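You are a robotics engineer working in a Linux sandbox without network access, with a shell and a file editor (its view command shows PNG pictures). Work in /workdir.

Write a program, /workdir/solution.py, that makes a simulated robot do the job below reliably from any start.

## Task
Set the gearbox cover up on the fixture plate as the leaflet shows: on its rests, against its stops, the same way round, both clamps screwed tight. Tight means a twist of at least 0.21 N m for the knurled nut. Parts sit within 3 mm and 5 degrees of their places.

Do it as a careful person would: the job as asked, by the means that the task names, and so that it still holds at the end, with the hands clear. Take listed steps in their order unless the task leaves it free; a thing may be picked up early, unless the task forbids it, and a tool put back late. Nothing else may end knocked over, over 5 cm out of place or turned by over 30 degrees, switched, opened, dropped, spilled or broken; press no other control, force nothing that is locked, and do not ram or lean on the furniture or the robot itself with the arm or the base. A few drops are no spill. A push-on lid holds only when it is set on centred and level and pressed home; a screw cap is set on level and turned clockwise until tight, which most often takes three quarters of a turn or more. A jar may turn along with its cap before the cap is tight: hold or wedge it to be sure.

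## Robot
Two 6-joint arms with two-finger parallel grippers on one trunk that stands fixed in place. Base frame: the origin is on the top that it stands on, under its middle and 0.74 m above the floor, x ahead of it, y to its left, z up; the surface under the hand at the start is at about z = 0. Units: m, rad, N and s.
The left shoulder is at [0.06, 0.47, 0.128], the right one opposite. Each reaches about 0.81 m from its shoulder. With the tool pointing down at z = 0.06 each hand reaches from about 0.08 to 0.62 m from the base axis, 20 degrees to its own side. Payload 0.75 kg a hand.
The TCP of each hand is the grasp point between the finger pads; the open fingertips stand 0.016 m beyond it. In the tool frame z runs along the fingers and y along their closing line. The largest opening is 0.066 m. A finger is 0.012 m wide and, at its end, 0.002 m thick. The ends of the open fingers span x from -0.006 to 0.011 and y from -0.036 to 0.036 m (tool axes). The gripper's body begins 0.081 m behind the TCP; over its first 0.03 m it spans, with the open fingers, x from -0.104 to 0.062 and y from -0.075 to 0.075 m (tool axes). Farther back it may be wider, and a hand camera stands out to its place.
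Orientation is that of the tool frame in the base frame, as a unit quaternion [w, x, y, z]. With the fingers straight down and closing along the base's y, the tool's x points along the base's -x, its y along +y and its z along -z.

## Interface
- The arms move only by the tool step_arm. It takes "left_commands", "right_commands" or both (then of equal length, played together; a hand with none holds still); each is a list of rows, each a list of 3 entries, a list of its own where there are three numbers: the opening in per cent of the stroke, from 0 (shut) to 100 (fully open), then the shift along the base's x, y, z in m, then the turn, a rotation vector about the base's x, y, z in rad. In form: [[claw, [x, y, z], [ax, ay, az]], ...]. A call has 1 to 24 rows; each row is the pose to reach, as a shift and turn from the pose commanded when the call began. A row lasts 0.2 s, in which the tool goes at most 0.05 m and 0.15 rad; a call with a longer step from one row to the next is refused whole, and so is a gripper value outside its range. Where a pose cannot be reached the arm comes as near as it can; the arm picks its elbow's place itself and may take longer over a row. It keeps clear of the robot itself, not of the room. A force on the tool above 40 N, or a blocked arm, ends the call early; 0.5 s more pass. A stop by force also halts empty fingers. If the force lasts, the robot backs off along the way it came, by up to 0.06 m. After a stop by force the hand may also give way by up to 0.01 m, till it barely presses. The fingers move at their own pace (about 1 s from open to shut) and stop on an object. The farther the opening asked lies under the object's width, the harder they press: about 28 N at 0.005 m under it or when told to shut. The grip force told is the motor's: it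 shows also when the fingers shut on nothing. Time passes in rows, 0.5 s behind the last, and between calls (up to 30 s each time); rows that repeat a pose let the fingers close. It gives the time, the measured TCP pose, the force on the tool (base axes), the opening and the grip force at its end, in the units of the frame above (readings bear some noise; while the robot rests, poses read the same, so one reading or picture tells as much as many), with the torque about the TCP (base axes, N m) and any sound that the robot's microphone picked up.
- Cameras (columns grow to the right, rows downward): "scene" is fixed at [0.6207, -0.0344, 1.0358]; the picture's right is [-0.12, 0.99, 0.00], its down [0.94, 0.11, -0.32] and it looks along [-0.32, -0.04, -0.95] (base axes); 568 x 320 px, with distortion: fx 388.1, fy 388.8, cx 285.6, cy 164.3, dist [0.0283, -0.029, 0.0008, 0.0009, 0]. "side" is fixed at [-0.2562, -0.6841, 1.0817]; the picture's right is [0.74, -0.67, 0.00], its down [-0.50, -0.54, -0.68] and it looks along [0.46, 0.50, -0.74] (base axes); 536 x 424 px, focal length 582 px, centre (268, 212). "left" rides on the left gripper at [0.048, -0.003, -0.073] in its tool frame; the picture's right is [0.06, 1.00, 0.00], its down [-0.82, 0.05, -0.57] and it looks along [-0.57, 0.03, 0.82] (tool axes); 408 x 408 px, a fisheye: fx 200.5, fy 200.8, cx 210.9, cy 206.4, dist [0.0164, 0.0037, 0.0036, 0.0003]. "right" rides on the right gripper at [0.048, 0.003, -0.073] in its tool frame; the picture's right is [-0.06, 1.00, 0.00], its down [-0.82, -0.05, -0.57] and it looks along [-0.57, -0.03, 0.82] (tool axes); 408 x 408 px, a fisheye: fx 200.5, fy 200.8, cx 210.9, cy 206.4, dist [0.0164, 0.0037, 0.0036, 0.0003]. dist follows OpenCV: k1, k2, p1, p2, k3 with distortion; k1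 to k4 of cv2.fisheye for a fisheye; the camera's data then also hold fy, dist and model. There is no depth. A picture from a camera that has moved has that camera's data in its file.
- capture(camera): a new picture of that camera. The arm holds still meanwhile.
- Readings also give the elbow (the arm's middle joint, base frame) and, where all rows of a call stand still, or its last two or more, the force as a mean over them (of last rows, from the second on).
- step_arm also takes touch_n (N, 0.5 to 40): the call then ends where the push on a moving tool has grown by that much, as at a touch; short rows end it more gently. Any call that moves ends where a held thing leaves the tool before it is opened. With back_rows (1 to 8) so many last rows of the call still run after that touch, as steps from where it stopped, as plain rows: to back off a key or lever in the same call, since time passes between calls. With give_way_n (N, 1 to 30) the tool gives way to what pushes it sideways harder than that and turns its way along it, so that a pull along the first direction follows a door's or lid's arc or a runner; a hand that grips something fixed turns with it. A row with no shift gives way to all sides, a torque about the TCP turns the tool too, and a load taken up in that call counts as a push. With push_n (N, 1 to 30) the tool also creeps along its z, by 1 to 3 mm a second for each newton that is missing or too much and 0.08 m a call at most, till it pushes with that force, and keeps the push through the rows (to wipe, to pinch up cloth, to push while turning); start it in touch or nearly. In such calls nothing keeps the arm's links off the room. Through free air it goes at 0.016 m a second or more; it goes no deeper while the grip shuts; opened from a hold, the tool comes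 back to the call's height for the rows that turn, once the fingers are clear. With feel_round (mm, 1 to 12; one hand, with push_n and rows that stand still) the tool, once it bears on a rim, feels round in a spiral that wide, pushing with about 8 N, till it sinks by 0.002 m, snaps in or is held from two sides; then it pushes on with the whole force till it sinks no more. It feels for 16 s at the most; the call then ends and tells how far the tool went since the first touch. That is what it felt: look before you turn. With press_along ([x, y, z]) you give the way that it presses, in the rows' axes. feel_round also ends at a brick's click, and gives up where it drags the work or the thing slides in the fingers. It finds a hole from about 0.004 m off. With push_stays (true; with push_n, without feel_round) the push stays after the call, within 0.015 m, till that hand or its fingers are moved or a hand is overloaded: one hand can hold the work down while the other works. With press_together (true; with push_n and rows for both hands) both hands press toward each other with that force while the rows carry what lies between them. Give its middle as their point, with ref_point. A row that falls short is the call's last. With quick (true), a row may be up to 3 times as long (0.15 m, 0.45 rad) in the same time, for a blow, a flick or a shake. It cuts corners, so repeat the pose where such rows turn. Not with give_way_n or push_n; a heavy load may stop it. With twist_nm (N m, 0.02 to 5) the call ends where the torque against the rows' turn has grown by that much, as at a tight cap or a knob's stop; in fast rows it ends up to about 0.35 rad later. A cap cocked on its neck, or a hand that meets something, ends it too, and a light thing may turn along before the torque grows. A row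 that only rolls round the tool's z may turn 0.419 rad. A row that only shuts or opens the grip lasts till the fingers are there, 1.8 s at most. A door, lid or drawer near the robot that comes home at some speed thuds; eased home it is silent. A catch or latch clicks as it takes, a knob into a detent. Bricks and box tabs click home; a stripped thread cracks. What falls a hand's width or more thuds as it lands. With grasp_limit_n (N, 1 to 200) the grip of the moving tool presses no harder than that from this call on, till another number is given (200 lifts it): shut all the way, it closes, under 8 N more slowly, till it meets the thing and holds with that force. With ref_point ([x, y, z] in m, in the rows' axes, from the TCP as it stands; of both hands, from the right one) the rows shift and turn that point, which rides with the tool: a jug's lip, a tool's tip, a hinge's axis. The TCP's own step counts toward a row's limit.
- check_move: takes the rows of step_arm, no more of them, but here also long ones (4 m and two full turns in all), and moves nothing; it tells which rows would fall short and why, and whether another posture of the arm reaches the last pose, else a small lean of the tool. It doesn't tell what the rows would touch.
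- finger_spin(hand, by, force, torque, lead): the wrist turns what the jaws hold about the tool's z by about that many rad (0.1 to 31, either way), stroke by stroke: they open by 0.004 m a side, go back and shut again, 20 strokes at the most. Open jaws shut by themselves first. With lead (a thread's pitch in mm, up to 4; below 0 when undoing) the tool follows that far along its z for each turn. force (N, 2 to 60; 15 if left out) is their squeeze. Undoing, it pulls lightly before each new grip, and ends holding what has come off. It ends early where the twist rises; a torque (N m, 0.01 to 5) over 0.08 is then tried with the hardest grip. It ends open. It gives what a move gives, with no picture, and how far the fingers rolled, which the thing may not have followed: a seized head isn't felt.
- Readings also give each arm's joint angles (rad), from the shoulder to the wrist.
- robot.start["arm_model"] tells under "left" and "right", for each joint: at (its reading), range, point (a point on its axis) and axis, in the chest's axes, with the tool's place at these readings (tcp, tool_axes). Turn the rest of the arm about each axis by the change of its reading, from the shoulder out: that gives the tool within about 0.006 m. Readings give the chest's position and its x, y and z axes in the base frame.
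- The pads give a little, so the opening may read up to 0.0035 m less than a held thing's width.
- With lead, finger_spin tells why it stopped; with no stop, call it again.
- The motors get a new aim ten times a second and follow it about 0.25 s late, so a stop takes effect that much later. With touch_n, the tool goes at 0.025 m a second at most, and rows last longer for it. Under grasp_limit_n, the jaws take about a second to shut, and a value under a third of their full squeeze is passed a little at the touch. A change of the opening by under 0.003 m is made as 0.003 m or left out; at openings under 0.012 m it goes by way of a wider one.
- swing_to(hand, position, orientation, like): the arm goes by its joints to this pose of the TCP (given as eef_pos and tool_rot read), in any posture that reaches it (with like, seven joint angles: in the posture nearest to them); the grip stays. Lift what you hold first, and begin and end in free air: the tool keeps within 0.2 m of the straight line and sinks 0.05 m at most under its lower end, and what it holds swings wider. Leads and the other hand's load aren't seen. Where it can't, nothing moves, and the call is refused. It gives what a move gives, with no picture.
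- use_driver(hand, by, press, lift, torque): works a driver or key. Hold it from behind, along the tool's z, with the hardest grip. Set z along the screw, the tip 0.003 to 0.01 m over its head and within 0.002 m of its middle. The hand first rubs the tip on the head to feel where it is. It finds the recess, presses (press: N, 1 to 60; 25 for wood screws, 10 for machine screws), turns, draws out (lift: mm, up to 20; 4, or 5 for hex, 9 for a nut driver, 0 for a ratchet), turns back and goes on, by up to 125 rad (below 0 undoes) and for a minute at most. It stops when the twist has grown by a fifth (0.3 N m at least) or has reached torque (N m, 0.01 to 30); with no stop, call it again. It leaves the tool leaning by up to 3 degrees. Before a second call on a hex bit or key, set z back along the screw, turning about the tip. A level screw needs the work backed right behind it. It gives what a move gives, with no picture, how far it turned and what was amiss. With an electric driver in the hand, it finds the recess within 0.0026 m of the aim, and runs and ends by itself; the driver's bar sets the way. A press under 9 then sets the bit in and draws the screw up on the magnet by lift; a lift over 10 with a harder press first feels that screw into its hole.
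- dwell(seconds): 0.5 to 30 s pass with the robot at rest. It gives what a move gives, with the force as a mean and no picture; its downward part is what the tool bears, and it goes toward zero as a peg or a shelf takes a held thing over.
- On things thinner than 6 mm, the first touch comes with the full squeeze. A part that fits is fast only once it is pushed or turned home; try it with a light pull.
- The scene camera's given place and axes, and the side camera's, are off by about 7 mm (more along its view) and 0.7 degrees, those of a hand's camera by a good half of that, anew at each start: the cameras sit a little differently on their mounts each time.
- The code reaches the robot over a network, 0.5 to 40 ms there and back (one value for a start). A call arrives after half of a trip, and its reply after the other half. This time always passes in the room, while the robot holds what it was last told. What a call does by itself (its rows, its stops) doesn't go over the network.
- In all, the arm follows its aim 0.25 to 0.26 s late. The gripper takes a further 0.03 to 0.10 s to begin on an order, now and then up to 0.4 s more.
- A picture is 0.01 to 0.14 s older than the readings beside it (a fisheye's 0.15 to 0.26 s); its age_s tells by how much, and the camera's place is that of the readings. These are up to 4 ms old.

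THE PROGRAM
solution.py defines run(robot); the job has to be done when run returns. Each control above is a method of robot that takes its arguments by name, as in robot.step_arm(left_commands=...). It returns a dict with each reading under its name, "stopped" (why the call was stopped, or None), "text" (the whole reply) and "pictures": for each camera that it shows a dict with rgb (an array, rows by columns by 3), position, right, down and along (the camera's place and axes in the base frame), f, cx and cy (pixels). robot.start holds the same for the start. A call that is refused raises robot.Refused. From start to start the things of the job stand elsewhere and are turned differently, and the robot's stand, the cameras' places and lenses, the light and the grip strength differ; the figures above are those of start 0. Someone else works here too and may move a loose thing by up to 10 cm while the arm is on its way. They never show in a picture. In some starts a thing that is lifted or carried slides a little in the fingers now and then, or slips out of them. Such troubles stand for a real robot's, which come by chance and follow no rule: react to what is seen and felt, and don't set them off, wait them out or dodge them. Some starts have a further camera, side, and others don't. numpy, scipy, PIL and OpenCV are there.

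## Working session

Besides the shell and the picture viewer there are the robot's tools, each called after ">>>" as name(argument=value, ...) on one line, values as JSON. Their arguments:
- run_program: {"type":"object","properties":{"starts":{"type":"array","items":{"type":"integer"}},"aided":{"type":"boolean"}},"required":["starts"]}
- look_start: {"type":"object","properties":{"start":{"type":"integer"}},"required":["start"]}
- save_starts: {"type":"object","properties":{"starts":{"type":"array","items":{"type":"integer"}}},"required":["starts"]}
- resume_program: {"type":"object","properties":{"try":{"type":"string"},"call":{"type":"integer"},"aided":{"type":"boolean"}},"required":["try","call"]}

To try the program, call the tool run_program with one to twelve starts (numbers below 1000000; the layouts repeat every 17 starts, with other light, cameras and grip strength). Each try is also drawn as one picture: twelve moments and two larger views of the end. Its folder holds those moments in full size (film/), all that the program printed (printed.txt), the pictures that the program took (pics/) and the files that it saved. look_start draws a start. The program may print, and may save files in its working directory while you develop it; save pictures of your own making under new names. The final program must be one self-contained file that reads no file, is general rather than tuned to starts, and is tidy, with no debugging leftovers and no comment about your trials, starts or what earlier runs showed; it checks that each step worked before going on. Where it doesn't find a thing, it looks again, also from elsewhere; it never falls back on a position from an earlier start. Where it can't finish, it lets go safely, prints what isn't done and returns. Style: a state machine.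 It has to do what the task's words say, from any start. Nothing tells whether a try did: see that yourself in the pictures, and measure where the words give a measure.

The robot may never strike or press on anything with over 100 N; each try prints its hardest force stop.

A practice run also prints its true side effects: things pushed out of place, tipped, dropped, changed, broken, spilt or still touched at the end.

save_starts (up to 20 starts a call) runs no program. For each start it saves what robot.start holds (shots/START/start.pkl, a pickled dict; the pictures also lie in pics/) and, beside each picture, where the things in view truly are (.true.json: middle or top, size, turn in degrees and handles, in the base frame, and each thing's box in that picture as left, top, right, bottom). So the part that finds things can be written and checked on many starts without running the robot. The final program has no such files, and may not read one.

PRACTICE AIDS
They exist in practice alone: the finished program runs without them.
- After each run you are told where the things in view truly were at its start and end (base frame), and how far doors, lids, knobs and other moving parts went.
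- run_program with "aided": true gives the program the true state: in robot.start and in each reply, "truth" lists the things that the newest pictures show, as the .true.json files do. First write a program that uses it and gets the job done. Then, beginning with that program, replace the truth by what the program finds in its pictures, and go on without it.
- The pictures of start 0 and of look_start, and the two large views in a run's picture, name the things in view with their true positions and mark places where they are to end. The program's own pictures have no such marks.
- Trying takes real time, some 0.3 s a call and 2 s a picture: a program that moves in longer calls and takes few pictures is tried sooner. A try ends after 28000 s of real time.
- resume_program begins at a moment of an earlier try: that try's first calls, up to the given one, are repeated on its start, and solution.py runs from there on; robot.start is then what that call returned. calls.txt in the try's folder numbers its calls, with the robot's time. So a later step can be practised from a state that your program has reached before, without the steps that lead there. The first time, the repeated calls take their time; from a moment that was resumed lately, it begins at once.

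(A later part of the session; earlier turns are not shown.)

```bash
cd /workdir && cat src/a_base.py src/b_arm.py
```

```text
"""Set the gearbox cover up on the fixture plate: rests, stops, cover, clamps, nuts.

The program is a state machine (class Job). It first calibrates both arms and their cameras on the
plate's grid of holes. From then on it looks, chooses the first step of the leaflet that is still
open, fetches a part for it, fits the part and checks the result.

Lengths are in metres, angles in radians, and a pose is a 4 x 4 matrix in the base frame.
"""
import itertools
import math
from dataclasses import dataclass, field
from enum import Enum, auto
from functools import cache, cached_property

import cv2
import numpy as np
from scipy.optimize import least_squares
from scipy.spatial import cKDTree

# ----------------------------------------------------------------------------------------------
# Geometry
# ----------------------------------------------------------------------------------------------

MM = 0.001
DEG = math.pi / 180
EX, EY, EZ = np.eye(3)
inv = np.linalg.inv
norm = np.linalg.norm


def unit(vector):
    return vector / (norm(vector, axis=-1, keepdims=True) + 1e-12)


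def shift(*offset):
    """The pose that shifts by a vector, or by x, y and z."""
    pose = np.eye(4)
    pose[:3, 3] = np.ravel(offset)
    return pose


def turn(vector):
    """The pose that turns about the origin by a rotation vector."""
    pose = np.eye(4)
    pose[:3, :3] = cv2.Rodrigues(np.array(vector, float))[0]
    return pose


def turn_vector(pose):
    return cv2.Rodrigues(pose[:3, :3])[0].ravel()


def twist(vector):
    """The pose for six numbers: a shift and a rotation vector."""
    return shift(vector[:3]) @ turn(vector[3:])


def untwist(pose):
    return np.r_[pose[:3, 3], turn_vector(pose)]


def difference(start, end):
    """The shift and the turn, along the base's axes, that lead from one pose to another."""
    return np.r_[end[:3, 3] - start[:3, 3], turn_vector(end @ inv(start))]


def displaced(pose, change):
    """The inverse of difference."""
    return shift(pose[:3, 3] + change[:3]) @ turn(change[3:]) @ shift(-pose[:3, 3]) @ pose


def carried(pose, points):
    """Points given in a pose's own frame, in the frame that the pose is given in."""
    return np.asarray(points) @ pose[:3, :3].T + pose[:3, 3]


def axes_pose(x, y, z, position):
    left, _, right = np.linalg.svd(np.column_stack([x, y, z]))
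    pose = shift(position)
    pose[:3, :3] = left @ right
    return pose


def along_axis(axis, position):
    """A pose with the given z axis, for round things."""
    axis = unit(np.asarray(axis, float))
    side = unit(np.cross(EZ, axis)) if abs(axis[2]) < 0.95 else unit(np.cross(axis, EX))
    return axes_pose(np.cross(side, axis), side, axis, position)


def angle_between(first, second):
    return math.acos(np.clip(unit(first) @ unit(second), -1, 1))


def heading(pose):
    return math.atan2(pose[1, 0], pose[0, 0])


def levelled(pose, height):
    return shift(pose[0, 3], pose[1, 3], height) @ turn(EZ * heading(pose))


def gauss_newton(residual, size, rounds=3):
    """The small vector that minimises a nearly linear residual."""
    vector = np.zeros(size)
    for _ in range(rounds):
        value = residual(vector)
        slope = np.column_stack([(residual(vector + 3e-5 * e) - value) / 3e-5 for e in np.eye(size)])
        vector = vector - np.linalg.solve(slope.T @ slope + 1e-6 * np.eye(size), slope.T @ value)
    return vector


@dataclass
class Solid:
    """A box, or a cylinder along its z, given by its middle and its half sizes."""
    pose: np.ndarray
    half: np.ndarray
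    round: bool = False

    def placed(self, pose):
        return Solid(pose @ self.pose, self.half, self.round)

    def distance(self, points):
        """Signed distance of points from the surface."""
        local = np.abs((points - self.pose[:3, 3]) @ self.pose[:3, :3])
        if self.round:
            over = np.stack([np.hypot(local[..., 0], local[..., 1]), local[..., 2]], -1) - self.half[1:]
        else:
            over = local - self.half
        return norm(np.maximum(over, 0), axis=-1) + np.minimum(over.max(-1), 0)

    def edges(self, eye, spacing):
        """Points on the edges and outlines that face an eye, and the edges' directions there."""
        eye, half, lines, points, tangents = carried(inv(self.pose), eye), self.half, [], [], []
        if self.round:
            around = np.linspace(0, 2 * math.pi, max(10, round(2 * math.pi * half[0] / spacing)), endpoint=False)
            radial = np.column_stack([np.cos(around), np.sin(around), 0 * around])
            for end in (1, -1) if half[2] else (1,):
                shown = radial[(radial @ eye > half[0]) | (end * eye[2] > half[2]) | (half[2] == 0)]
                points.append(shown * half[0] + end * half[2] * EZ)
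                tangents.append(shown[:, [1, 0, 2]] * [-1, 1, 0])
            if norm(eye[:2]) > half[0]:
                bearings = math.atan2(eye[1], eye[0]) + math.acos(half[0] / norm(eye[:2])) * np.array([1, -1])
                lines = [(2, half[0] * np.array([math.cos(b), math.sin(b), 0])) for b in bearings]
        else:
            for axis, signs in itertools.product(range(3), itertools.product((1, -1), repeat=2)):
                corner = np.insert(signs, axis, 0)
                if (corner * eye > half).any():
                    lines.append((axis, corner * half))
        for axis, middle in lines:
            steps = np.linspace(-1, 1, round(2 * half[axis] / spacing) + 2)[1:-1, None]
            points.append(middle + steps * half[axis] * np.eye(3)[axis])
            tangents.append(np.ones_like(steps) * np.eye(3)[axis])
        return carried(self.pose, np.vstack(points)), np.vstack(tangents) @ self.pose[:3, :3].T

    def wall(self, eye, spacing):
        """Points on that part of a cylinder's wall which faces an eye."""
        around = np.arange(0, 2 * math.pi, spacing / self.half[0])
        radial = np.column_stack([np.cos(around), np.sin(around), 0 * around])
        facing = radial[radial @ unit(carried(inv(self.pose), eye)) > 0.5] * self.half[0]
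        return carried(self.pose, np.vstack([facing + EZ * self.half[2] * z for z in (-0.4, 0, 0.4)]))

    def skin(self, spacing):
        """Points all over the surface."""
        ticks = [np.linspace(-h, h, math.ceil(2 * h / spacing) + 1) for h in self.half]
        if self.round:
            around = np.linspace(0, 2 * math.pi, math.ceil(2 * math.pi * self.half[0] / spacing) + 4)
            points = [(self.half[0] * math.cos(a), self.half[0] * math.sin(a), z)
                      for a in around for z in ticks[2]]
        else:
            points = [p for p in itertools.product(*ticks) if np.isclose(np.abs(p), self.half).any()]
        return carried(self.pose, points)


def box(x, y, z):
    """A box from its ranges in millimetres."""
    ranges = np.array([x, y, z]) * MM
    return Solid(shift(ranges.mean(1)), np.ptp(ranges, axis=1) / 2)


def cylinder(diameter, z, at=(0, 0)):
    """An upright cylinder from its diameter, its range of z and its place, in millimetres."""
    half = np.array([diameter, diameter, z[1] - z[0]]) * MM / 2
    return Solid(shift(np.array([*at, np.mean(z)]) * MM), half, True)


class Setback(Exception):
    """A step did not work out; the job recovers and tries again."""


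# ----------------------------------------------------------------------------------------------
# Arms
# ----------------------------------------------------------------------------------------------

SHOULDER = np.array([0.06, 0.47, 0.1282])
ELBOW_OFFSET, LINK, HAND_LENGTH = 0.05955, 0.3, 0.1998
JOINT_LOW = np.array([-3.0, -1.7, 0.45, -3.0, 0.25, -3.0])
JOINT_HIGH = np.array([3.0, 1.17, 3.0, 3.0, 2.14, 3.0])
LEVER = np.array([0.5, 0.5, 0.35, 0.2, 0.2, 0.05])  # about how far a joint moves the fingers per radian
FRICTION_BAND = np.array([[1, 26, 7, 0, 2, 2], [7, 48, 19, 7, 11, 10]]) * 1e-3   # how far an aim can turn idly
STROKE = 0.066
# Typical errors of the joint readings, of the place of an arm's foot, and of its camera's mount.
BUILD_ERRORS = np.r_[np.array([0.5, 0.5, 0.5, 3, 3, 3]) * DEG,
                     np.array([7, 7, 2]) * MM, [0.5 * DEG] * 3, np.array([4, 4, 6]) * MM, [0.5 * DEG] * 3]

# Sections of a finger in the tool frame, in millimetres: z, lowest x, highest x, thickness.
FINGER = np.array([[16.5, -2.5, 7, 2], [0, -7.5, 11, 7], [-40, -20, 22, 20], [-57, -25, 27, 29],
                   [-81, -25, 27, 29]]) * MM
HAND_BODY = [box((-30, 32), (-75, 75), (-111, -81)), box((-104, -30), (-23, 23), (-135, -88)),
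             box((32, 62), (-16, 16), (-105, -73)), cylinder(90, (-240, -111))]
BODY_POINTS = np.vstack([solid.skin(12 * MM) for solid in HAND_BODY])


def within_limits(joints):
    return bool((joints > JOINT_LOW).all() and (joints < JOINT_HIGH).all())


def finger_sections(opening, side, depths):
    """The four corners of one finger (side is 1 or -1) at each of some values of the tool's z."""
    low, high, thick = (np.interp(-depths, -FINGER[:, 0], FINGER[:, k]) for k in (1, 2, 3))
    corners = [(x, side * (opening / 2 + y), depths) for x in (low, high) for y in (0 * thick, thick)]
    return np.array(corners).transpose(2, 0, 1)


@cache
def finger_points(opening):
    depths = np.r_[16.5:-20:-4, -20:-82:-8] * MM
    corners = np.vstack([finger_sections(opening, side, depths) for side in (1, -1)])
    return np.vstack([corners, (corners + corners[:, [2, 3, 0, 1]]) / 2,
                      (corners + corners[:, [1, 0, 3, 2]]) / 2]).reshape(-1, 3)


def quaternion_pose(quaternion, position):
    w, vector = quaternion[0], np.array(quaternion[1:])
    return shift(position) @ turn(unit(vector) * 2 * math.atan2(norm(vector), w))


def pose_quaternion(pose):
    vector = turn_vector(pose)
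    return [math.cos(norm(vector) / 2), *(unit(vector) * math.sin(norm(vector) / 2)).tolist()]


class Link:
    """The connection to the robot, with the latest readings of both arms."""

    def __init__(self, robot):
        self.robot = robot
        self.readings = robot.start

    def call(self, control, **arguments):
        try:
            self.readings = getattr(self.robot, control)(**arguments)
        except self.robot.Refused as refusal:
            raise Setback(f"{control} was refused: {refusal}") from refusal
        return self.readings


class Arm:
    """One arm. Its poses are true ones: the readings are corrected by the calibration, which gives
    an offset for each joint, the true place of the arm's foot, and the camera's mount.

    Friction makes each joint trail its aim by an amount that depends on the way it turns. The arm
    keeps learning these amounts and lets the aims lead by them.
    """

    def __init__(self, link, name):
        self.link, self.name = link, name
        self.side = 1 if name == "left" else -1
        self.shoulder = SHOULDER * [1, self.side, 1]
        self.nominal_mount = inv(self.read_pose()) @ picture_pose(link.robot.start["pictures"][name])
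        self.adjust(np.zeros(len(BUILD_ERRORS)))
        self.lead = np.array([[2, -2, 3, 2, 3, 3], [-2, -38, -11, -2, -3, -3]]) * 1e-3
        self.cast = np.zeros(2, np.float32)   # the tint that the camera gives to grey things
        self.aim = None
        self.opening = STROKE

    # Kinematics

    def adjust(self, calibration):
        """Take a calibration, given in multiples of the typical errors."""
        errors = calibration * BUILD_ERRORS
        self.offset = errors[:6]
        self.foot = shift(self.shoulder) @ twist(errors[6:12]) @ shift(-self.shoulder)
        self.mount = self.nominal_mount @ twist(errors[12:])

    def nominal_pose(self, joints):
        swivel = turn(EZ * joints[0])
        forearm = swivel @ turn(EY * (joints[1] + joints[2]))
        elbow = carried(swivel @ turn(EY * joints[1]), [ELBOW_OFFSET, 0, LINK])
        wrist = turn(EZ * joints[3]) @ turn(EY * joints[4]) @ turn(EZ * joints[5])
        return shift(self.shoulder + elbow) @ forearm @ shift(EZ * LINK) @ wrist @ shift(EZ * HAND_LENGTH)

    def nominal_joints(self, pose):
        x, y, z = pose[:3, 3] - pose[:3, 2] * HAND_LENGTH - self.shoulder
        upper, slant = math.hypot(ELBOW_OFFSET, LINK), math.atan2(ELBOW_OFFSET, LINK)
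        bend = math.acos(min(1.0, (x * x + y * y + z * z - upper ** 2 - LINK ** 2) / (2 * upper * LINK)))
        swivel = math.atan2(y, x)
        lean = (math.atan2(math.hypot(x, y), z) - slant
                - math.atan2(LINK * math.sin(bend), upper + LINK * math.cos(bend)))
        wrist = (turn(EZ * swivel) @ turn(EY * (lean + bend + slant))).T @ pose
        return np.array([swivel, lean, bend + slant, math.atan2(wrist[1, 2], wrist[0, 2]),
                         math.acos(np.clip(wrist[2, 2], -1, 1)), math.atan2(wrist[2, 1], -wrist[2, 0])])

    def forward(self, joints):
        return self.foot @ self.nominal_pose(joints + self.offset)

    def inverse(self, pose):
        return self.nominal_joints(inv(self.foot) @ pose) - self.offset

    def strain(self, pose):
        """0 for an easy posture, 1 or more near the limits, infinite out of reach."""
        joints = self.inverse(pose)
        if not within_limits(joints):
            return math.inf
        near = [(1.15 - joints[2]) / 0.45, (abs(joints[3]) - 1.8) / 0.9, (abs(joints[5]) - 2.4) / 0.4,
                (0.9 - joints[4]) / 0.5, (joints[4] - 1.9) / 0.2, (joints[1] - 0.95) / 0.2]
        return float((np.maximum(near, 0) ** 2).sum())

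    def line(self, start, end, spacing=20 * MM):
        """Joint values along a straight way, or None where the arm cannot follow it."""
        change = difference(start, end)
        count = max(1, math.ceil(max(norm(change[:3]), norm(change[3:]) * 0.25) / spacing))
        path = np.array([self.inverse(displaced(start, change * k / count)) for k in range(count + 1)])
        smooth = np.abs(np.diff(path, axis=0)).max() < 0.6
        return list(path[1:]) if smooth and all(map(within_limits, path[1:])) else None

    # Readings

    def reading(self, name):
        return self.link.readings[f"{self.name}_{name}"]

    def read_pose(self):
        return quaternion_pose(self.reading("tool_rot"), self.reading("eef_pos"))

    @property
    def joints(self):
        return self.nominal_joints(self.read_pose())

    @property
    def pose(self):
        return self.forward(self.joints)

    @property
    def width(self):
        return self.reading("width")

    def look(self):
        picture = self.link.robot.capture(camera=self.name)["pictures"][self.name]
        return View(picture, self)

    # Motion

    def send(self, changes, **options):
        """One call with a row for each change of the commanded pose. Tells of a stop."""
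        claw = float(np.clip(100 * self.opening / STROKE, 0, 100))
        rows = [[claw, change[:3].tolist(), change[3:].tolist()] for change in changes]
        stopped = self.link.call("step_arm", **{f"{self.name}_commands": rows}, **options)["stopped"]
        self.aim = self.read_pose() if stopped else displaced(self.aim, changes[-1])
        return stopped

    def play(self, aims, **options):
        """Run through commanded poses, in as many rows and calls as that takes. Tells of a stop."""
        poses, last = [], self.aim
        for aim in aims:
            change = difference(last, aim)
            count = max(1, math.ceil(max(norm(change[:3]) / 0.045, norm(change[3:]) / 0.14)))
            poses += [displaced(last, change * (k + 1) / count) for k in range(count)]
            last = aim
        while poses:
            changes = [difference(self.aim, pose) for pose in poses[:24]]
            count = next((k for k, change in enumerate(changes) if norm(change[3:]) > 2.5), len(changes))
            if self.send(changes[:count], **options):
                return self.link.readings["stopped"]
            poses = poses[count:]
        return None

    def follow(self, path, learn=True, **options):
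        """Go through joint values, with the aims leading against friction. Tells of a stop."""
        at, aim = self.joints, self.nominal_joints(self.aim)
        way, aims = np.zeros(6), []
        for joints in path:
            moves = np.abs(joints - at) * LEVER > 0.25 * MM
            way = np.where(moves, np.sign(joints - at), way)
            at = np.where(moves, joints, at)
            aim = np.where(moves, at + np.where(way > 0, *self.lead), aim)
            aims.append(self.nominal_pose(aim))
        stopped = self.play(aims + aims[-1:], **options)
        if learn and not stopped:
            found = aim - self.joints
            for row, sign in enumerate((1, -1)):
                change = np.clip(found - self.lead[row], -0.008, 0.008)
                self.lead[row] += 0.6 * change * (way == sign)
                self.lead[1 - row] = self.lead[row] - sign * np.clip(self.lead[0] - self.lead[1], *FRICTION_BAND)
        return stopped

    def go(self, path, **options):
        if path is None:
            raise Setback(f"the {self.name} arm cannot follow a planned way")
        stopped = self.follow(path, **options)
        if stopped:
            raise Setback(f"the {self.name} arm was stopped: {stopped}")

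    def move(self, pose, spacing=20 * MM, **options):
        self.go(self.line(self.pose, pose, spacing), **options)

    def settle(self, pose, tolerance=0.5 * MM, spacing=10 * MM):
        """Move to a pose in free air, and correct till the fingers are there."""
        for attempt in range(9):
            self.move(pose, spacing)
            miss = norm(difference(self.pose, pose)[:3] * [1, 1, 0.6])
            if miss < tolerance * (1 + 0.15 * attempt):
                break
            if miss > max(4.5, 14 - 2.5 * attempt) * MM:
                raise Setback(f"something is in the way of the {self.name} hand")

    @property
    def slack_aim(self):
        """The aim under which the arm stays where it is and presses on nothing."""
        return self.nominal_pose(self.joints + self.lead.mean(0))

    def grip(self, opening):
        """Set the fingers' opening and wait till they are there."""
        self.opening = opening
        self.play([self.slack_aim] * 3)

    def relax(self):
        """Let up, by a command that does not depend on the aim before it."""
        self.aim = self.slack_aim
        self.link.call("swing_to", hand=self.name, position=self.aim[:3, 3].tolist(),
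                       orientation=pose_quaternion(self.aim), like=list(self.reading("joint angles")))

    def roll(self, angle, pace, **options):
        """Turn the last joint alone to an angle, by a pace per row. Tells of a stop."""
        while abs(angle - self.nominal_joints(self.aim)[5]) > 0.01:
            left = angle - self.nominal_joints(self.aim)[5]
            count = math.ceil(abs(left) / pace)
            turns = np.outer(np.linspace(0, left, count + 1)[1:25], self.aim[:3, 2])
            if self.send([np.r_[0, 0, 0, vector] for vector in turns], **options):
                return self.link.readings["stopped"]
        return None

    def feel_round(self):
        """Press the load down and feel round for the hole that it bears beside."""
        self.send([np.zeros(6)] * 3, push_n=7, feel_round=4, press_along=[0, 0, -1])
        self.relax()
```

```bash
cd /workdir && cat src/c_view.py src/d_plate.py src/e_parts.py
```

```text
# ----------------------------------------------------------------------------------------------
# Pictures
# ----------------------------------------------------------------------------------------------

def picture_pose(picture):
    return axes_pose(picture["right"], picture["down"], picture["along"], picture["position"])


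def sample(image, pixels):
    """Bilinear samples of an image at an array of pixel positions; 0 outside it."""
    flat = pixels.reshape(-1, pixels.shape[-2], 2).astype(np.float32)
    return cv2.remap(image, flat, None, cv2.INTER_LINEAR).reshape(pixels.shape[:-1] + image.shape[2:])


def grid(x_range, y_range, spacing, height=0.0):
    x, y = np.meshgrid(np.arange(*x_range, spacing), np.arange(*y_range, spacing))
    return np.stack([x, y, np.full_like(x, height)], -1)


class View:
    """A picture of a hand's fisheye camera, and where it was taken from."""

    def __init__(self, picture, arm):
        self.rgb = picture["rgb"].astype(np.float32)
        self.gray = self.rgb.mean(2)
        self.focal = np.array([picture["f"], picture["fy"]])
        self.centre = np.array([picture["cx"], picture["cy"]])
        self.warp = np.r_[picture["dist"][::-1], 1.0]
        self.joints = arm.joints
        self.tool = arm.forward(self.joints)
        self.pose = self.tool @ arm.mount
        self.free = self.unhidden(arm.width + (1.5 if arm.opening else 6) * MM)
        logs = np.log(self.rgb + 12)
        self.tint = logs[..., [0, 2]] - logs[..., 1:2] - arm.cast
        self.tone = np.dstack([self.gray, self.rgb[..., [0, 2]] - self.rgb[..., 1:2]])
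        self.level = cv2.GaussianBlur(self.gray, (0, 0), 4) + 25

    @cached_property
    def edges(self):
        """The structure tensor of brightness and colour: its entries xx, xy and yy."""
        soft = cv2.GaussianBlur(self.tone, (0, 0), 0.6)
        across, down = (cv2.Scharr(soft, cv2.CV_32F, dx, 1 - dx) / (32 * self.level[..., None]) for dx in (1, 0))
        return np.dstack([(across * across).sum(2), (across * down).sum(2), (down * down).sum(2)])

    @cached_property
    def colours(self):
        """For each material, how much each pixel looks like it, from 0 to 1."""
        def ramp(values, none, full):
            return np.clip((values - none) / (full - none), 0, 1).astype(np.float32)

        red, blue = self.tint[..., 0], self.tint[..., 1]
        lit = ramp(self.gray, 25, 45)
        return {"red": ramp(red, 0.35, 0.65),
                "brass": ramp(blue, -0.28, -0.5) * ramp(blue, -1.1, -0.85) * ramp(np.abs(red - 0.2), 0.35, 0.2) * lit,
                "grey": ramp(np.hypot(red, blue), 0.2, 0.07) * lit,
                "steel": ramp(np.hypot(red, blue), 0.3, 0.12) * ramp(self.gray, 75, 110),
                "blue": ramp(red, -0.15, -0.33) * ramp(blue, 0.05, 0.2),
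                "wood": ramp(blue, -0.05, -0.13) * ramp(red, 0.35, 0.25) * lit}

    def unhidden(self, opening):
        """1 where the picture shows the room rather than the hand itself or the lens's rim."""
        free = np.zeros(self.gray.shape, np.uint8)
        cv2.circle(free, tuple(self.centre.astype(int).tolist()), 222, 1, -1)
        free[round(self.centre[1] + 0.9 * self.focal[1]):] = 0
        free[:2] = free[-2:] = free[:, :2] = free[:, -2:] = 0
        for side in (1, -1):
            sections = finger_sections(opening, side, np.linspace(16.5, -76, 16) * MM)
            corners = self.project(carried(self.tool, sections))
            for pair in zip(corners, corners[1:]):
                cv2.fillConvexPoly(free, cv2.convexHull(np.vstack(pair).round().astype(np.int32)), 0)
        return free.astype(np.float32)

    def pixels(self, local):
        """Pixel positions of points in the camera's frame."""
        across = np.hypot(local[..., 0], local[..., 1]) + 1e-12
        angle = np.minimum(np.arctan2(across, local[..., 2]), 1.7)
        scale = angle * np.polyval(self.warp, angle * angle) / across
        return local[..., :2] * scale[..., None] * self.focal + self.centre

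    def project(self, points):
        return self.pixels((points - self.pose[:3, 3]) @ self.pose[:3, :3])

    def local_rays(self, pixels):
        plane = (np.asarray(pixels, float) - self.centre) / self.focal
        angle = radius = norm(plane, axis=-1, keepdims=True) + 1e-12
        for _ in range(5):
            angle = radius / np.polyval(self.warp, angle * angle)
        return np.concatenate([plane * np.sin(angle) / radius, np.cos(angle)], -1)

    def rays(self, pixels):
        return self.local_rays(pixels) @ self.pose[:3, :3].T

    def ground(self, pixels, height):
        """Where the rays through some pixels meet a level plane."""
        rays = self.rays(pixels)
        return self.pose[:3, 3] + rays * (self.pose[2, 3] - height) / np.maximum(-rays[..., 2:], 1e-3)

    def shows(self, points):
        return sample(self.free, self.project(np.atleast_2d(points))) > 0.99


# ----------------------------------------------------------------------------------------------
# The fixture plate. Its frame lies in the middle of its top; x runs from column 1 to 9, y from
# row A to F.
# ----------------------------------------------------------------------------------------------

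PITCH = 25 * MM
BOARD_TOP, PLATE_TOP = 12 * MM, 34 * MM
PLATE_HALF = np.array([122, 84]) * MM
REST_HOLES, STOP_HOLES, STUD_HOLES = ("C3", "C7", "D5"), ("D2", "E3", "E7"), ("B3", "B7")
HOLE_NAMES = [row + column for row in "ABCDEF" for column in "123456789"]
SPARE_HOLES = [name for name in HOLE_NAMES if name not in REST_HOLES + STOP_HOLES + STUD_HOLES]


def hole(name):
    return np.array([int(name[1]) - 5, "ABCDEF".index(name[0]) - 2.5, 0]) * PITCH


HOLES = np.array([hole(name) for name in HOLE_NAMES])
LETTERING = np.array([(x, -75 * MM, 0) for x in HOLES[:9, 0]] + [(-112 * MM, y, 0) for y in HOLES[::9, 1]])
LETTER_PATCH = grid((-3 * MM, 3.1 * MM), (-3 * MM, 3.1 * MM), MM).reshape(-1, 3)
RIM = np.array([(x, side * PLATE_HALF[1], 0, 0, side, 0) for x in np.linspace(-0.115, 0.115, 24) for side in (1, -1)]
               + [(side * PLATE_HALF[0], y, 0, side, 0, 0) for y in np.linspace(-0.078, 0.078, 16) for side in (1, -1)])
# How far a pose of the plate may move to make up for one pixel: before and after the calibration.
LOOSELY = np.r_[[60 * MM] * 3, [10 * DEG] * 3]
CLOSELY = np.r_[10 * MM, 10 * MM, 1.5 * MM, 0.5 * DEG, 0.5 * DEG, 2 * DEG]


@dataclass
class PlateSighting:
    pose: np.ndarray    # as seen from the view's pose; it may be a little out of level
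    holes: np.ndarray   # the holes that were measured, in the plate's frame
    pixels: np.ndarray  # and where they are in the picture


def fit_points(view, start, points, pixels, slack=LOOSELY):
    """The pose that brings points onto their pixels, and the remaining errors."""
    pose, weights = start, np.ones((len(points), 1))
    for _ in range(3):
        def residual(change):
            trial = pose @ twist(change)
            return np.r_[((view.project(carried(trial, points)) - pixels) * weights).ravel(),
                         untwist(inv(start) @ trial) / slack]
        pose = pose @ twist(gauss_newton(residual, 6, 1))
        errors = norm(view.project(carried(pose, points)) - pixels, axis=1)
        weights = 1 / np.hypot(1, errors[:, None] / max(0.5, np.median(errors)))
    return pose, errors


def hole_lattice(view, near):
    """A pose on the lattice of holes around a point, and the lattice points that show a hole."""
    ground = grid((near[0] - 0.22, near[0] + 0.22), (near[1] - 0.22, near[1] + 0.22), MM, PLATE_TOP)
    pixels = view.project(ground)
    top = cv2.GaussianBlur(sample(view.gray, pixels), (0, 0), 1.3)
    ring = cv2.circle(np.zeros((17, 17), np.uint8), (8, 8), 8, 1)
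    low, high = cv2.erode(top, ring), cv2.dilate(top, ring)
    spots = ((top == cv2.erode(top, np.ones((13, 13)))) & (top < 0.85 * low) & (high < 1.5 * low) & (low < 180)
             & (sample(view.free, pixels) > 0.99))
    points, pixels = ground[spots], pixels[spots]
    steps = points[:, None] - points
    neighbours = np.abs(norm(steps, axis=2) - PITCH) < 4 * MM
    if neighbours.sum() < 12:
        return None
    bearing = np.arctan2(steps[..., 1], steps[..., 0])
    yaw = np.angle(np.exp(4j * bearing[neighbours]).sum()) / 4
    square = neighbours & (np.cos(4 * (bearing - yaw)) > 0.8)
    seed = np.argmax(square.sum(1) + 0.2 * square @ square.sum(1) - norm(points - view.pose[:3, 3], axis=1))
    pose = shift(points[seed]) @ turn(EZ * yaw)
    for radius, tolerance in ((40, 4), (60, 4), (85, 4), (120, 4), (250, 2.5), (250, 2.5)):
        eye, rays = carried(inv(pose), view.pose[:3, 3]), view.rays(pixels) @ pose[:3, :3]
        hits = eye - rays * eye[2] / rays[:, 2:]
        nodes = np.round(hits / PITCH) * PITCH
        good = (norm(hits - nodes, axis=1) < tolerance * MM) & (norm(nodes, axis=1) < radius * MM)
        if good.sum() < 4:
            return None
        pose, _ = fit_points(view, pose, nodes[good], pixels[good])
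    return pose, nodes[good]


def plate_doubts(view, pose, shade):
    """How much in a view speaks against the plate's rim and white lettering being at a pose."""
    def probe(points):
        pixels = view.project(carried(pose, points))
        return sample(view.gray, pixels) / shade, sample(view.free, pixels) > 0.99

    def plate_like(points):
        level, shown = probe(points)
        return (level > 0.6) & (level < 1.4), shown

    inside, shown_inside = plate_like(RIM[:, :3] - 3 * MM * RIM[:, 3:])
    outside, shown_outside = plate_like(RIM[:, :3] + 12 * MM * RIM[:, 3:])
    marks, shown = probe(LETTERING[:, None] + LETTER_PATCH)
    lettered = marks.max(1) > 1.25 * marks.min(1)
    return ((shown_inside & ~inside).sum() + 0.6 * (shown_outside & outside).sum()
            + np.where(lettered, -1, 2)[shown.all(1)].sum())


def measure_plate(view, pose, slack=LOOSELY, fewest=8):
    """Refine a pose of the plate on the centres of its holes."""
    patch = grid((-8 * MM, 8.1 * MM), (-8 * MM, 8.1 * MM), 0.5 * MM).reshape(-1, 3)
    radius = norm(patch, axis=1)
    for _ in range(2):
        pixels = view.project(carried(pose, HOLES[:, None] + patch))
        shade = sample(view.gray, pixels)
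        ring = shade[:, (radius > 6 * MM) & (radius < 8 * MM)]
        low, level, high = np.percentile(ring, (5, 50, 95), axis=1)
        darkest = shade[:, radius < 3 * MM].min(1)
        dark = np.clip((level[:, None] - shade) / (level - darkest + 2)[:, None] * 2 - 0.5, 0, 1) * (radius < 5.5 * MM)
        facing = unit(view.pose[:3, 3] - carried(pose, HOLES)) @ pose[:3, 2]
        good = ((high - low < 0.3 * level) & (darkest < 0.7 * level) & (dark.sum(1) > 32) & (dark.sum(1) < 200)
                & (facing > 0.45) & (sample(view.free, pixels).min(1) > 0.99))
        if good.sum() < fewest:
            return None
        centres = HOLES[good] + dark[good] @ patch / dark[good].sum(1, keepdims=True)
        holes, pixels = HOLES[good] - 0.7 * MM * EZ, view.project(carried(pose, centres))
        pose, errors = fit_points(view, pose, holes, pixels, slack)
    good = errors < 1.0
    return PlateSighting(pose, holes[good], pixels[good]) if good.sum() >= max(fewest, 0.75 * len(good)) else None


def find_plate(view, expected=None):
    """Find the plate in a view. An expected pose is favoured where the view leaves doubt."""
    near = view.ground(view.centre, PLATE_TOP) if expected is None else expected[:3, 3]
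    lattice = hole_lattice(view, near)
    if lattice is None:
        return None
    origin, nodes = lattice
    shade = np.median(sample(view.gray, view.project(carried(origin, nodes + 7 * MM * EX))))
    readings = []
    for quarter, seed in itertools.product(range(4), HOLES):
        layout = turn(EZ * quarter * math.pi / 2) @ shift(-seed)
        strays = (np.abs(carried(inv(layout), nodes)[:, :2]) > PLATE_HALF - 10 * MM).any(1).sum()
        if strays <= 2 + 0.1 * len(nodes):
            pose = origin @ layout
            familiar = expected is not None and norm(difference(expected, pose) * [1, 1, 0, 0, 0, 0.1]) < 6 * MM
            readings.append((plate_doubts(view, pose, shade) + 3 * strays - 15 * familiar, pose))
    readings.sort(key=lambda reading: reading[0])
    if not readings or (len(readings) > 1 and readings[0][0] > readings[1][0] - 8):
        return None
    return measure_plate(view, readings[0][1])


# ----------------------------------------------------------------------------------------------
# The things on the table. Each part's z points up when it is fitted. A pin's frame lies under its
# head, that of all else in the underside; cover and clamps are fitted with the plate's axes.
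# ----------------------------------------------------------------------------------------------

@dataclass(eq=False)
class Kind:
    name: str
    colour: str
    solids: list                                # the main body comes first
    marks: list = field(default_factory=list)   # further edges that show: holes and spots
    spacing: float = 2.5 * MM                   # of the points in its outline
    count: int = 1
    entry: float = 0.0                          # how high over its seat it meets what guides it there
    sag: float = 0.0                            # how far a hand sinks under its weight
    knurled: bool = False                       # whether the main body's wall has ribs along z

    @cached_property
    def skin(self):
        return np.vstack([solid.skin(2 * self.spacing) for solid in self.solids])

    @property
    def round(self):
        return self.solids[0].round

    @property
    def middle(self):
        return self.solids[0].pose[:3, 3]


def circle(diameter, z, at=(0, 0)):
    return cylinder(diameter, (z, z), at)


PEG = 10 * MM
REST = Kind("rest", "brass", [cylinder(15.5, (0, 16)), cylinder(6, (-10, 0))], count=3, entry=PEG)
STOP = Kind("stop", "red", [cylinder(18.2, (0, 32)), cylinder(6, (-10, 0))], count=3, entry=PEG)
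COVER = Kind("cover", "grey", [box((-64.7, 64.7), (-27, 27), (0, 18)), cylinder(31, (18, 26), at=(17, 0))],
             [circle(19, 26, at=(17, 0))] + [circle(6, 18, at=(x, y)) for x in (-58.5, 58.5) for y in (-21, 21)],
             spacing=4 * MM, entry=45 * MM, sag=13 * MM)
CLAMP = Kind("clamp", "blue", [box((-9, 9), (-29.5, 26), (34, 42)), box((-9, 9), (-29.5, -20), (0, 34))],
             [circle(9, 42)], spacing=3 * MM, count=2, entry=27 * MM)
TOE_DOWN = -36.5 * DEG * EX   # how a clamp tips over where nothing bears its toe
NUT = Kind("nut", "steel", [cylinder(27.2, (5, 15)), cylinder(14, (0, 5))], [circle(8.4, 15), circle(8.4, 0)],
           count=2, entry=19 * MM, knurled=True)
THREAD_LENGTH = 7.5 * MM   # a nut drops over the stud's plain tip to this height over its seat
PINS = (REST, STOP)
PART_KINDS = (COVER, CLAMP, STOP, REST, NUT)   # the easiest to recognise come first

BOARD = Kind("board", "wood", [box((-160, 160), (-350, 350), (0, 12))]
             + [cylinder(18, (12, 23), at=(x, y)) for x in (-45, 20) for y in (175, 230, 285)], spacing=8 * MM)
HOLDER = Kind("clamp holder", "grey", [box((-40, 40), (-65, 65), (0, 8))]
              + [cylinder(6, (8, 48), at=(0, y)) for y in (-40, 40)]
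              + [box((12, 26), (y - 9, y + 9), (8, 42)) for y in (-40, 40)], spacing=5 * MM)
HELD_CLAMPS = np.array([[0, -40, 46], [0, 40, 46]]) * MM   # the middles of clamps on the holder
LEAFLET_LEAN = turn(EY * 28 * DEG)
LEAFLET = Kind("leaflet", "grey", [box((0, 1), (-210, 210), (0, 292)).placed(LEAFLET_LEAN)], spacing=10 * MM)
STUD_LENGTH = 61 * MM
PLATE = Kind("plate", "grey", [box((-122, 122), (-84, 84), (-22, 0))]
             + [cylinder(7, (0, STUD_LENGTH / MM), hole(name)[:2] / MM) for name in STUD_HOLES])


@dataclass(eq=False)
class Thing:
    kind: Kind
    pose: np.ndarray
    score: float = 0.0        # how well it matched the pictures
    confirmed: bool = False   # by a look from close by

    @property
    def middle(self):
        return carried(self.pose, self.kind.middle)

    @property
    def tilt(self):
        return angle_between(self.pose[:3, 2], EZ)

    @property
    def solids(self):
        return [solid.placed(self.pose) for solid in self.kind.solids]

    def matches(self, other, distance=2.5 * MM, angle=4 * DEG):
        """Whether two things are alike, and in the same place and attitude."""
        turned = (angle_between(self.pose[:3, 2], other.pose[:3, 2]) if self.kind.round
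                  else norm(difference(self.pose, other.pose)[3:]))
        return self.kind is other.kind and norm(self.middle - other.middle) < distance and turned < angle

    def overlaps(self, other):
        return min(self.solids[0].distance(other.middle), other.solids[0].distance(self.middle)) < 3 * MM
```

```bash
cd /workdir && cat src/g_world.py
```

```text
# ----------------------------------------------------------------------------------------------
# What is known of the table, and ways round it
# ----------------------------------------------------------------------------------------------

TABLE = box((-1000, 2000), (-2000, 2000), (-100, 0))
STANDS = [cylinder(110, (0, 30)), cylinder(50, (0, 1100))] + [   # of the scene camera and of the arms
    cylinder(diameter, (0, height), (60, y)) for diameter, height in ((205, 25), (130, 190)) for y in (-470, 470)]
WORK_AREA = ((0.08, 0.72), (-0.6, 0.52), (0, 0.065))
WHOLE_TABLE = ((-0.08, 0.76), (-0.66, 0.66), (0, 0.11))
UNSURVEYED = [box((150, 700), (-520, 420), (0, 100)), box((500, 700), (-300, 230), (0, 280))]
HOLDER_PLACE, LEAFLET_PLACE = np.array([[60, -230, 12], [171, 25, 0]]) * MM   # roughly, from the board's middle
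LEAFLET_STAND = box((0, 110), (-212, 212), (0, 294)).placed(LEAFLET_LEAN)
FINGER_ROOM = box((-25, 27), (-62, 62), (-81, 17))
CRUISE = 66 * MM   # fingers and load travel at least this high, above any loose part
# Scores of a match that is worth a close look, that is believed after one, and that needs none.
LEAST_SCORE, SURE_SCORE, GOOD_SCORE = 0.3, 0.43, 0.62
DOWN = turn(EY * math.pi)


def lowered(yaw, pitch=0.0, roll=0.0):
    """The tool pointing down; with a positive pitch, the fingers swing away from the camera's side."""
    return turn(EZ * yaw) @ turn(-EY * pitch) @ turn(EX * roll) @ DOWN


class World:
    """The plate, the furniture and the parts, as they were last seen."""

    def __init__(self, arms):
        self.arms = arms
        self.plate = None
        self.board = self.holder = None
        self.anchor = None   # where the plate was when the furniture was found
        self.furniture = list(UNSURVEYED)
        self.sites, self.loose = [], []
        self.doubts = {}   # about supposed parts that a close look or a grasp did not confirm

    @property
    def fitted(self):
        return [site.part for site in self.sites if site.part]

    @property
    def parts(self):
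        return self.loose + self.fitted

    @property
    def fixed_solids(self):
        plate = [] if self.plate is None else [Thing(PLATE, self.plate)]
        return STANDS + self.furniture + [solid for thing in plate + self.fitted for solid in thing.solids]

    @property
    def next_site(self):
        return next((site for site in self.sites if not site.done), None)

    @property
    def shoved(self):
        """Whether the plate has moved so far that the board may have gone along."""
        return norm(difference(self.anchor, self.plate) * [1, 1, 0, 0, 0, 0.2]) > 4 * MM

    def on_plate(self, thing):
        return bool((np.abs(carried(inv(self.plate), thing.middle)[:2]) < PLATE_HALF).all())

    def move_plate(self, pose):
        """Take a new pose of the plate; what is on it goes along."""
        pose = levelled(pose, PLATE_TOP)
        for thing in filter(self.on_plate, self.sites + self.parts):
            thing.pose = pose @ inv(self.plate) @ thing.pose
        self.plate = pose

    def track_plate(self, view):
        """Follow the plate, which stands loose, by the holes that a view shows."""
        for offset in sorted(grid((-8 * MM, 9 * MM), (-8 * MM, 9 * MM), 4 * MM).reshape(-1, 3), key=norm):
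            seen = measure_plate(view, shift(offset) @ self.plate, CLOSELY, 6)
            if seen:
                self.move_plate(seen.pose)
                return

    def obstacles(self, arm=None, without=()):
        """Everything that an arm's hand must not meet."""
        solids = [TABLE] + self.fixed_solids
        solids += [solid for part in self.loose if part not in without for solid in part.solids]
        for other in self.arms:
            if arm is not None and other is not arm:
                solids += [solid.placed(other.pose) for solid in HAND_BODY + [FINGER_ROOM]]
        return solids

    def floors(self, place):
        """The heights that a part near a place may rest on, from the top down."""
        heights = [PLATE_TOP + STUD_LENGTH - 7 * MM for stud in Thing(PLATE, self.plate).solids[1:]
                   if norm((stud.pose[:3, 3] - place)[:2]) < 12 * MM]
        flat = [part for part in self.parts if not part.kind.round and abs(part.pose[2, 2]) > 0.99]
        for slab in sorted(flat + [Thing(PLATE, self.plate), self.holder, self.board], key=lambda slab: -slab.middle[2]):
            body = slab.solids[0]
            off = (np.abs(carried(inv(body.pose), place)) - body.half)[:2].max()
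            if off < 12 * MM:
                heights.append(body.pose[2, 3] + body.half[2])
            if off < -12 * MM and slab not in flat:
                return heights
        return heights + [0.0]

    def board_spots(self):
        return carried(self.board.pose, grid((-0.14, 0.15), (-0.32, 0.33), 0.02, BOARD_TOP).reshape(-1, 3))

    def find_furniture(self, views):
        ground = grid((0.0, 0.8), (-0.65, 0.65), 4 * MM, BOARD_TOP)
        contrast = colour_map(views, "wood", ground) - colour_map(views, "blue", ground)
        cover = cv2.blur(contrast, tuple(np.round(BOARD.solids[0].half[:2] / (2 * MM)).astype(int).tolist()))
        guess = shift(ground.reshape(-1, 3)[cover.argmax()] * [1, 1, 0])

        def found(kind, poses, radius):
            fits = [thing for thing in matches(kind, poses, views, radius, 2 * MM, 2) if thing.score > 0.25]
            if not fits:
                raise Setback(f"the {kind.name} was not found")
            return Thing(kind, max(fits, key=lambda thing: thing.score).pose)

        board = found(BOARD, [guess @ turn(EZ * k * DEG) for k in range(-4, 5)], 16 * MM)
        board.pose = levelled(board.pose, 0)
        holder = found(HOLDER, [board.pose @ shift(HOLDER_PLACE)], 30 * MM)
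        leaflet = found(LEAFLET, [board.pose @ shift(LEAFLET_PLACE)], 80 * MM)
        self.board, self.holder, self.anchor = board, holder, self.plate
        self.furniture = board.solids + holder.solids + [LEAFLET_STAND.placed(leaflet.pose)]

    def best_views(self, views, place):
        """The nearest few views in which no hand, furniture or fitted part hides a place."""
        place = np.r_[place[:2], max(place[2], self.floors(place)[-1] + 8 * MM)]
        patch, solids = place + grid((-8 * MM, 9 * MM), (-8 * MM, 9 * MM), 8 * MM), self.fixed_solids
        distances = {view: norm(view.pose[:3, 3] - place) for view in views if view.shows(patch).mean() > 0.7
                     and gap(solids, np.linspace(place, view.pose[:3, 3], 60)[4:]) > -2 * MM}
        nearest = sorted(distances, key=distances.get)[:4]
        return [view for view in nearest if distances[view] < 1.8 * distances[nearest[0]]]

    def identify(self, kind, place, views):
        """The part of a kind that the views show near a place, if any."""
        views, (radius, step) = self.best_views(views, place), np.array((9, 1.3) if kind.round else (14, 1.75)) * MM
        fits = matches(kind, resting_poses(kind, place, self.floors(place)), views, radius, step)
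        seats = [Thing(kind, pose) for pose in self.seats(kind)]
        fits += [refined(seat, views, SETTLED) for seat in seats if norm((seat.middle - place)[:2]) < 2 * radius]
        for part in fits if len(views) == 1 else []:
            part.score *= 0.75   # a single view is easily matched by chance
        fits = [part for part in fits if part.score > LEAST_SCORE
                and gap(self.fixed_solids, part.solids[0].skin(6 * MM)) > -4 * MM]
        return max(fits, key=lambda part: self.credit(part) + 0.08 * any(map(part.matches, seats)), default=None)

    def seats(self, kind):
        """The free places of the fixture that take a kind of part."""
        poses = [site.pose for site in self.sites if site.kind is kind and not site.part]
        if kind in PINS:
            return [self.plate @ shift(hole(name)) for name in SPARE_HOLES] + poses
        return [shift(EZ * THREAD_LENGTH * k / 3) @ pose for pose in poses for k in range(4 if kind is NUT else 1)]

    def credit(self, part):
        """How much to believe in a part: less far from the board, and as one was sought in vain."""
        return (part.score - 1.2 * self.board.solids[0].distance(part.middle)
                - sum(doubt for other, doubt in self.doubts.items() if part.matches(other, 6 * MM, 25 * DEG)))

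    def find_parts(self, kind, views, known, region):
        """The parts of a kind that the views show in a region, besides the known parts."""
        found, tried, spots = [], 0, colour_spots(kind, views, region)
        likely = [self.next_site.middle] if self.next_site and self.next_site.kind is kind else []
        likely += list(carried(self.holder.pose, HELD_CLAMPS)) if kind is CLAMP else []
        spots = [(spot, 1.0) for spot in likely if inside(spot, region)] + spots
        for spot, clearness in spots:
            sure = sum(part.kind is kind and part.score > GOOD_SCORE for part in known + found)
            if tried > kind.count + 9 or (sure >= kind.count and clearness < 0.45):
                break
            taken = [solid for part in known + found for solid in part.solids] + self.furniture[-1:] + STANDS
            if gap(taken + (self.board.solids[1:] if kind is NUT else []), spot[None]) < 2 * MM:
                continue
            tried += 1
            part = self.identify(kind, spot, views)
            if part is not None and not any(part.overlaps(other) for other in known):
                rivals = [other for other in found if part.overlaps(other)]
                if all(part.score > other.score for other in rivals):
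                    found = [other for other in found if other not in rivals] + [part]
        return found

    def gone(self, part, views):
        """Whether views with a clear sight of a part's place show that it is no longer there."""
        others = [solid for other in self.parts if other is not part for solid in other.solids]
        clear = [view for view in self.best_views(views, part.middle)
                 if gap(others, np.linspace(part.middle, view.pose[:3, 3], 40)) > 4 * MM]
        return len(clear) > 0 and colour_share(part, clear) < 0.12

    def update(self, views, region):
        """Bring the loose parts in a region (ranges of x, y and z) up to date with some views."""
        self.loose = [part for part in self.loose if not (inside(part.middle, region) and self.gone(part, views))]
        known = self.fitted + [part for part in self.loose if not inside(part.middle, region)]
        for part in [part for part in self.loose if part not in known]:
            best = self.best_views(views, part.middle)
            seen = refined(part, best, STANDING if part.tilt < 2 * DEG else LYING)
            if seen.score > GOOD_SCORE and len(best) > 1:
                part.pose, part.score = seen.pose, seen.score
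                known.append(part)
            elif len(best) > 1:
                part.score = (part.score + seen.score) / 2
        for kind in PART_KINDS:
            wanted = kind.count - sum(part.kind is kind for part in self.fitted)
            found = self.find_parts(kind, views, known, region) if wanted else []
            old = [part for part in self.loose if part.kind is kind and not any(map(part.overlaps, found))]
            best = sorted(found + old, key=self.credit, reverse=True)[:wanted]
            self.loose = [part for part in self.loose if part.kind is not kind] + best
            known += [part for part in best if part.score > SURE_SCORE and part not in known]


def inside(point, region):
    return all(low < value < high for value, (low, high) in zip(point, region))


def gap(solids, points, limit=0.05):
    """The least distance between points and solids, as far as it is under a limit."""
    middle = points.mean(0)
    radius = norm(points - middle, axis=1).max()
    near = [solid for solid in solids if solid.distance(middle) < radius + limit]
    return min([limit] + [solid.distance(points).min() for solid in near])


def hand_gap(solids, pose, tips):
    """The room around a hand; tips are the points of its fingers and of what they hold."""
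    return min(gap(solids, carried(pose, tips)), gap(solids, carried(pose, BODY_POINTS)) - 5 * MM)


def raised(arm, pose, height):
    """A pose lifted to a height, and drawn toward the shoulder if that would stretch the arm."""
    rise = max(0.0, height - pose[2, 3])
    wrist = pose[:3, 3] - pose[:3, 2] * HAND_LENGTH - arm.shoulder
    reach = math.sqrt(max(max(norm(wrist), 0.55) ** 2 - (wrist[2] + rise) ** 2, 0.01))
    pull = min(1.0, reach / norm(wrist[:2])) - 1
    return shift(wrist[0] * pull, wrist[1] * pull, rise) @ pose


def route(arm, goal, solids, tips, margin):
    """The lowest way from where the arm is to a pose that keeps a margin, else the roomiest, as joint values."""
    start = arm.pose
    ends = [(pose, hand_gap(solids, pose, tips) - MM) for pose in (start, goal)]
    least = min(4 * MM, *(room - MM for _, room in ends))

    def wanted(pose):
        """Right over its ends, a way has to do with the room that there is."""
        return min(margin, *(room + 0.4 * norm(difference(end, pose) * [1, 1, 0, 0.05, 0.05, 0.05]) for end, room in ends))

    best, most = None, -math.inf
    floors = [CRUISE - (tips @ pose[2, :3]).min() for pose in (start, goal)]
    for height in np.r_[0, max(start[2, 3], goal[2, 3], *floors) + np.array([0, 15, 30, 50, 80, 120, 170]) * MM]:
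        first, second = raised(arm, start, max(height, floors[0])), raised(arm, goal, max(height, floors[1]))
        up, down = arm.line(start, first), arm.line(second, goal)
        if up is None or down is None:
            continue
        begin, end = arm.inverse(first), arm.inverse(second)
        count = math.ceil(max(np.abs(end - begin) / [0.05, 0.05, 0.07, 0.1, 0.1, 0.12]) + 1e-6)
        path = up + list(np.linspace(begin, end, count + 1)[1:]) + down
        rooms, wishes = np.array([(hand_gap(solids, pose, tips), wanted(pose)) for pose in map(arm.forward, path)]).T
        spare = (rooms - wishes).min()
        if spare >= 0:
            return path
        if rooms.min() > least and spare > most + 0.5 * MM:
            best, most = path, spare
    return best


def vantage(arm, orientation, point, distance, above=10 * DEG):
    """The tool pose from which the camera sees a point a little off its axis, clear of the fingers."""
    sight = carried(arm.mount, np.array([0, -math.sin(above), math.cos(above)]) * distance)
    return shift(point) @ orientation @ shift(-sight)


def spread(entries, distance, count):
    """Choose entries that lie far apart, beginning with the first."""
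    chosen = entries[:1]
    while len(chosen) < min(count, len(entries)):
        chosen.append(max(entries, key=lambda entry: min(distance(entry, other) for other in chosen)))
    return chosen


def survey_poses(world, widely, seed):
    """For each arm, poses from which the cameras together see the board and its surroundings best."""
    cells = grid(*WHOLE_TABLE[:2], 25 * MM, BOARD_TOP).reshape(-1, 3)
    cells = cells[np.min([norm(cells - arm.shoulder, axis=1) for arm in world.arms], axis=0) < 0.68]
    board = world.board or Thing(BOARD, shift(world.plate[:3, 3] * [1, 1, 0] + 20 * MM * EX))
    need = np.exp(-board.solids[0].distance(cells) / (0.3 if widely else 0.07))
    chance, solids, options = np.random.default_rng(seed), world.obstacles(), []
    for arm in world.arms:
        view = arm.look()
        for point in chance.choice(cells[cells[:, 1] * arm.side > -0.12], 1500):
            yaw, pitch, distance = chance.uniform([-math.pi, -15 * DEG, 0.19], [math.pi, 15 * DEG, 0.27])
            pose = vantage(arm, lowered(yaw, pitch), point, distance)
            if arm.strain(pose) < 0.8 and hand_gap(solids, pose, finger_points(STROKE)) > 20 * MM:
                there = carried(view.tool @ inv(pose), cells)
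                nearness = np.clip((0.34 - norm(there - view.pose[:3, 3], axis=1)) / 0.12, 0, 1)
                options.append((arm, pose, nearness * view.shows(there)))
    poses = {arm: [] for arm in world.arms}
    for _ in range(26 if widely else 16):
        arm, pose, seen = options.pop(np.argmax([seen @ need for _, _, seen in options]))
        poses[arm].append(pose)
        need *= 1 - 0.55 * seen
    return poses


SIGHTING_SCATTER = np.array([0.35 * MM] * 3 + [0.12 * DEG] * 3)


def calibration_poses(arm, world, count=10):
    """Views of the plate that together tell the most about an arm that is not yet calibrated."""
    solids, tips, size = world.obstacles(arm), finger_points(STROKE), len(BUILD_ERRORS)
    poses = [vantage(arm, lowered(yaw * DEG, pitch * DEG, roll * DEG), world.plate[:3, 3], distance)
             for yaw, pitch, roll, distance
             in itertools.product(range(0, 360, 30), (-45, -15, 15), (-30, 0, 30), (0.18, 0.3))]
    postures = [arm.inverse(pose) for pose in poses if arm.strain(pose) < 0.7 and hand_gap(solids, pose, tips) > 0.025]
    local = [inv(arm.forward(joints) @ arm.mount) @ world.plate for joints in postures]
    slopes = np.zeros((len(postures), 6, size))
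    for k, step in enumerate(0.05 * np.eye(size)):
        arm.adjust(step)
        slopes[..., k] = [difference(world.plate, arm.forward(joints) @ arm.mount @ seen) / SIGHTING_SCATTER / 0.05
                          for joints, seen in zip(postures, local)]
    arm.adjust(np.zeros(size))
    gains, known, chosen = slopes.transpose(0, 2, 1) @ slopes, np.eye(size), []
    for _ in range(count):
        best = np.argmax(np.linalg.slogdet(known + gains)[1])
        known, gains[best] = known + gains[best], 0
        chosen.append(postures[best])
    return [arm.forward(joints) for joints in sorted(chosen, key=lambda joints: joints[5])]


def calibrate(arms, sightings, plate):
    """Fit the arms' calibrations to sightings (arm, view, plate's pose) of the plate.

    Returns the plate's pose and the misfit of each sighting in standard deviations.
    """
    seen = [(arm, view.joints, inv(view.pose) @ pose) for arm, view, pose in sightings]

    def misfits(vector):
        for arm, calibration in zip(arms, vector[3:].reshape(len(arms), -1)):
            arm.adjust(calibration)
        pose = plate @ shift(*vector[:2] * MM, 0) @ turn(EZ * vector[2] * DEG)
        return pose, np.array([difference(pose, arm.forward(joints) @ arm.mount @ local) / SIGHTING_SCATTER
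                               for arm, joints, local in seen])

    fit = least_squares(lambda vector: np.r_[misfits(vector)[1].ravel(), vector[3:]],
                        np.zeros(3 + len(BUILD_ERRORS) * len(arms)), loss="soft_l1", f_scale=2.0, max_nfev=40)
    pose, errors = misfits(fit.x)
    return pose, np.sqrt((errors ** 2).mean(1))
```

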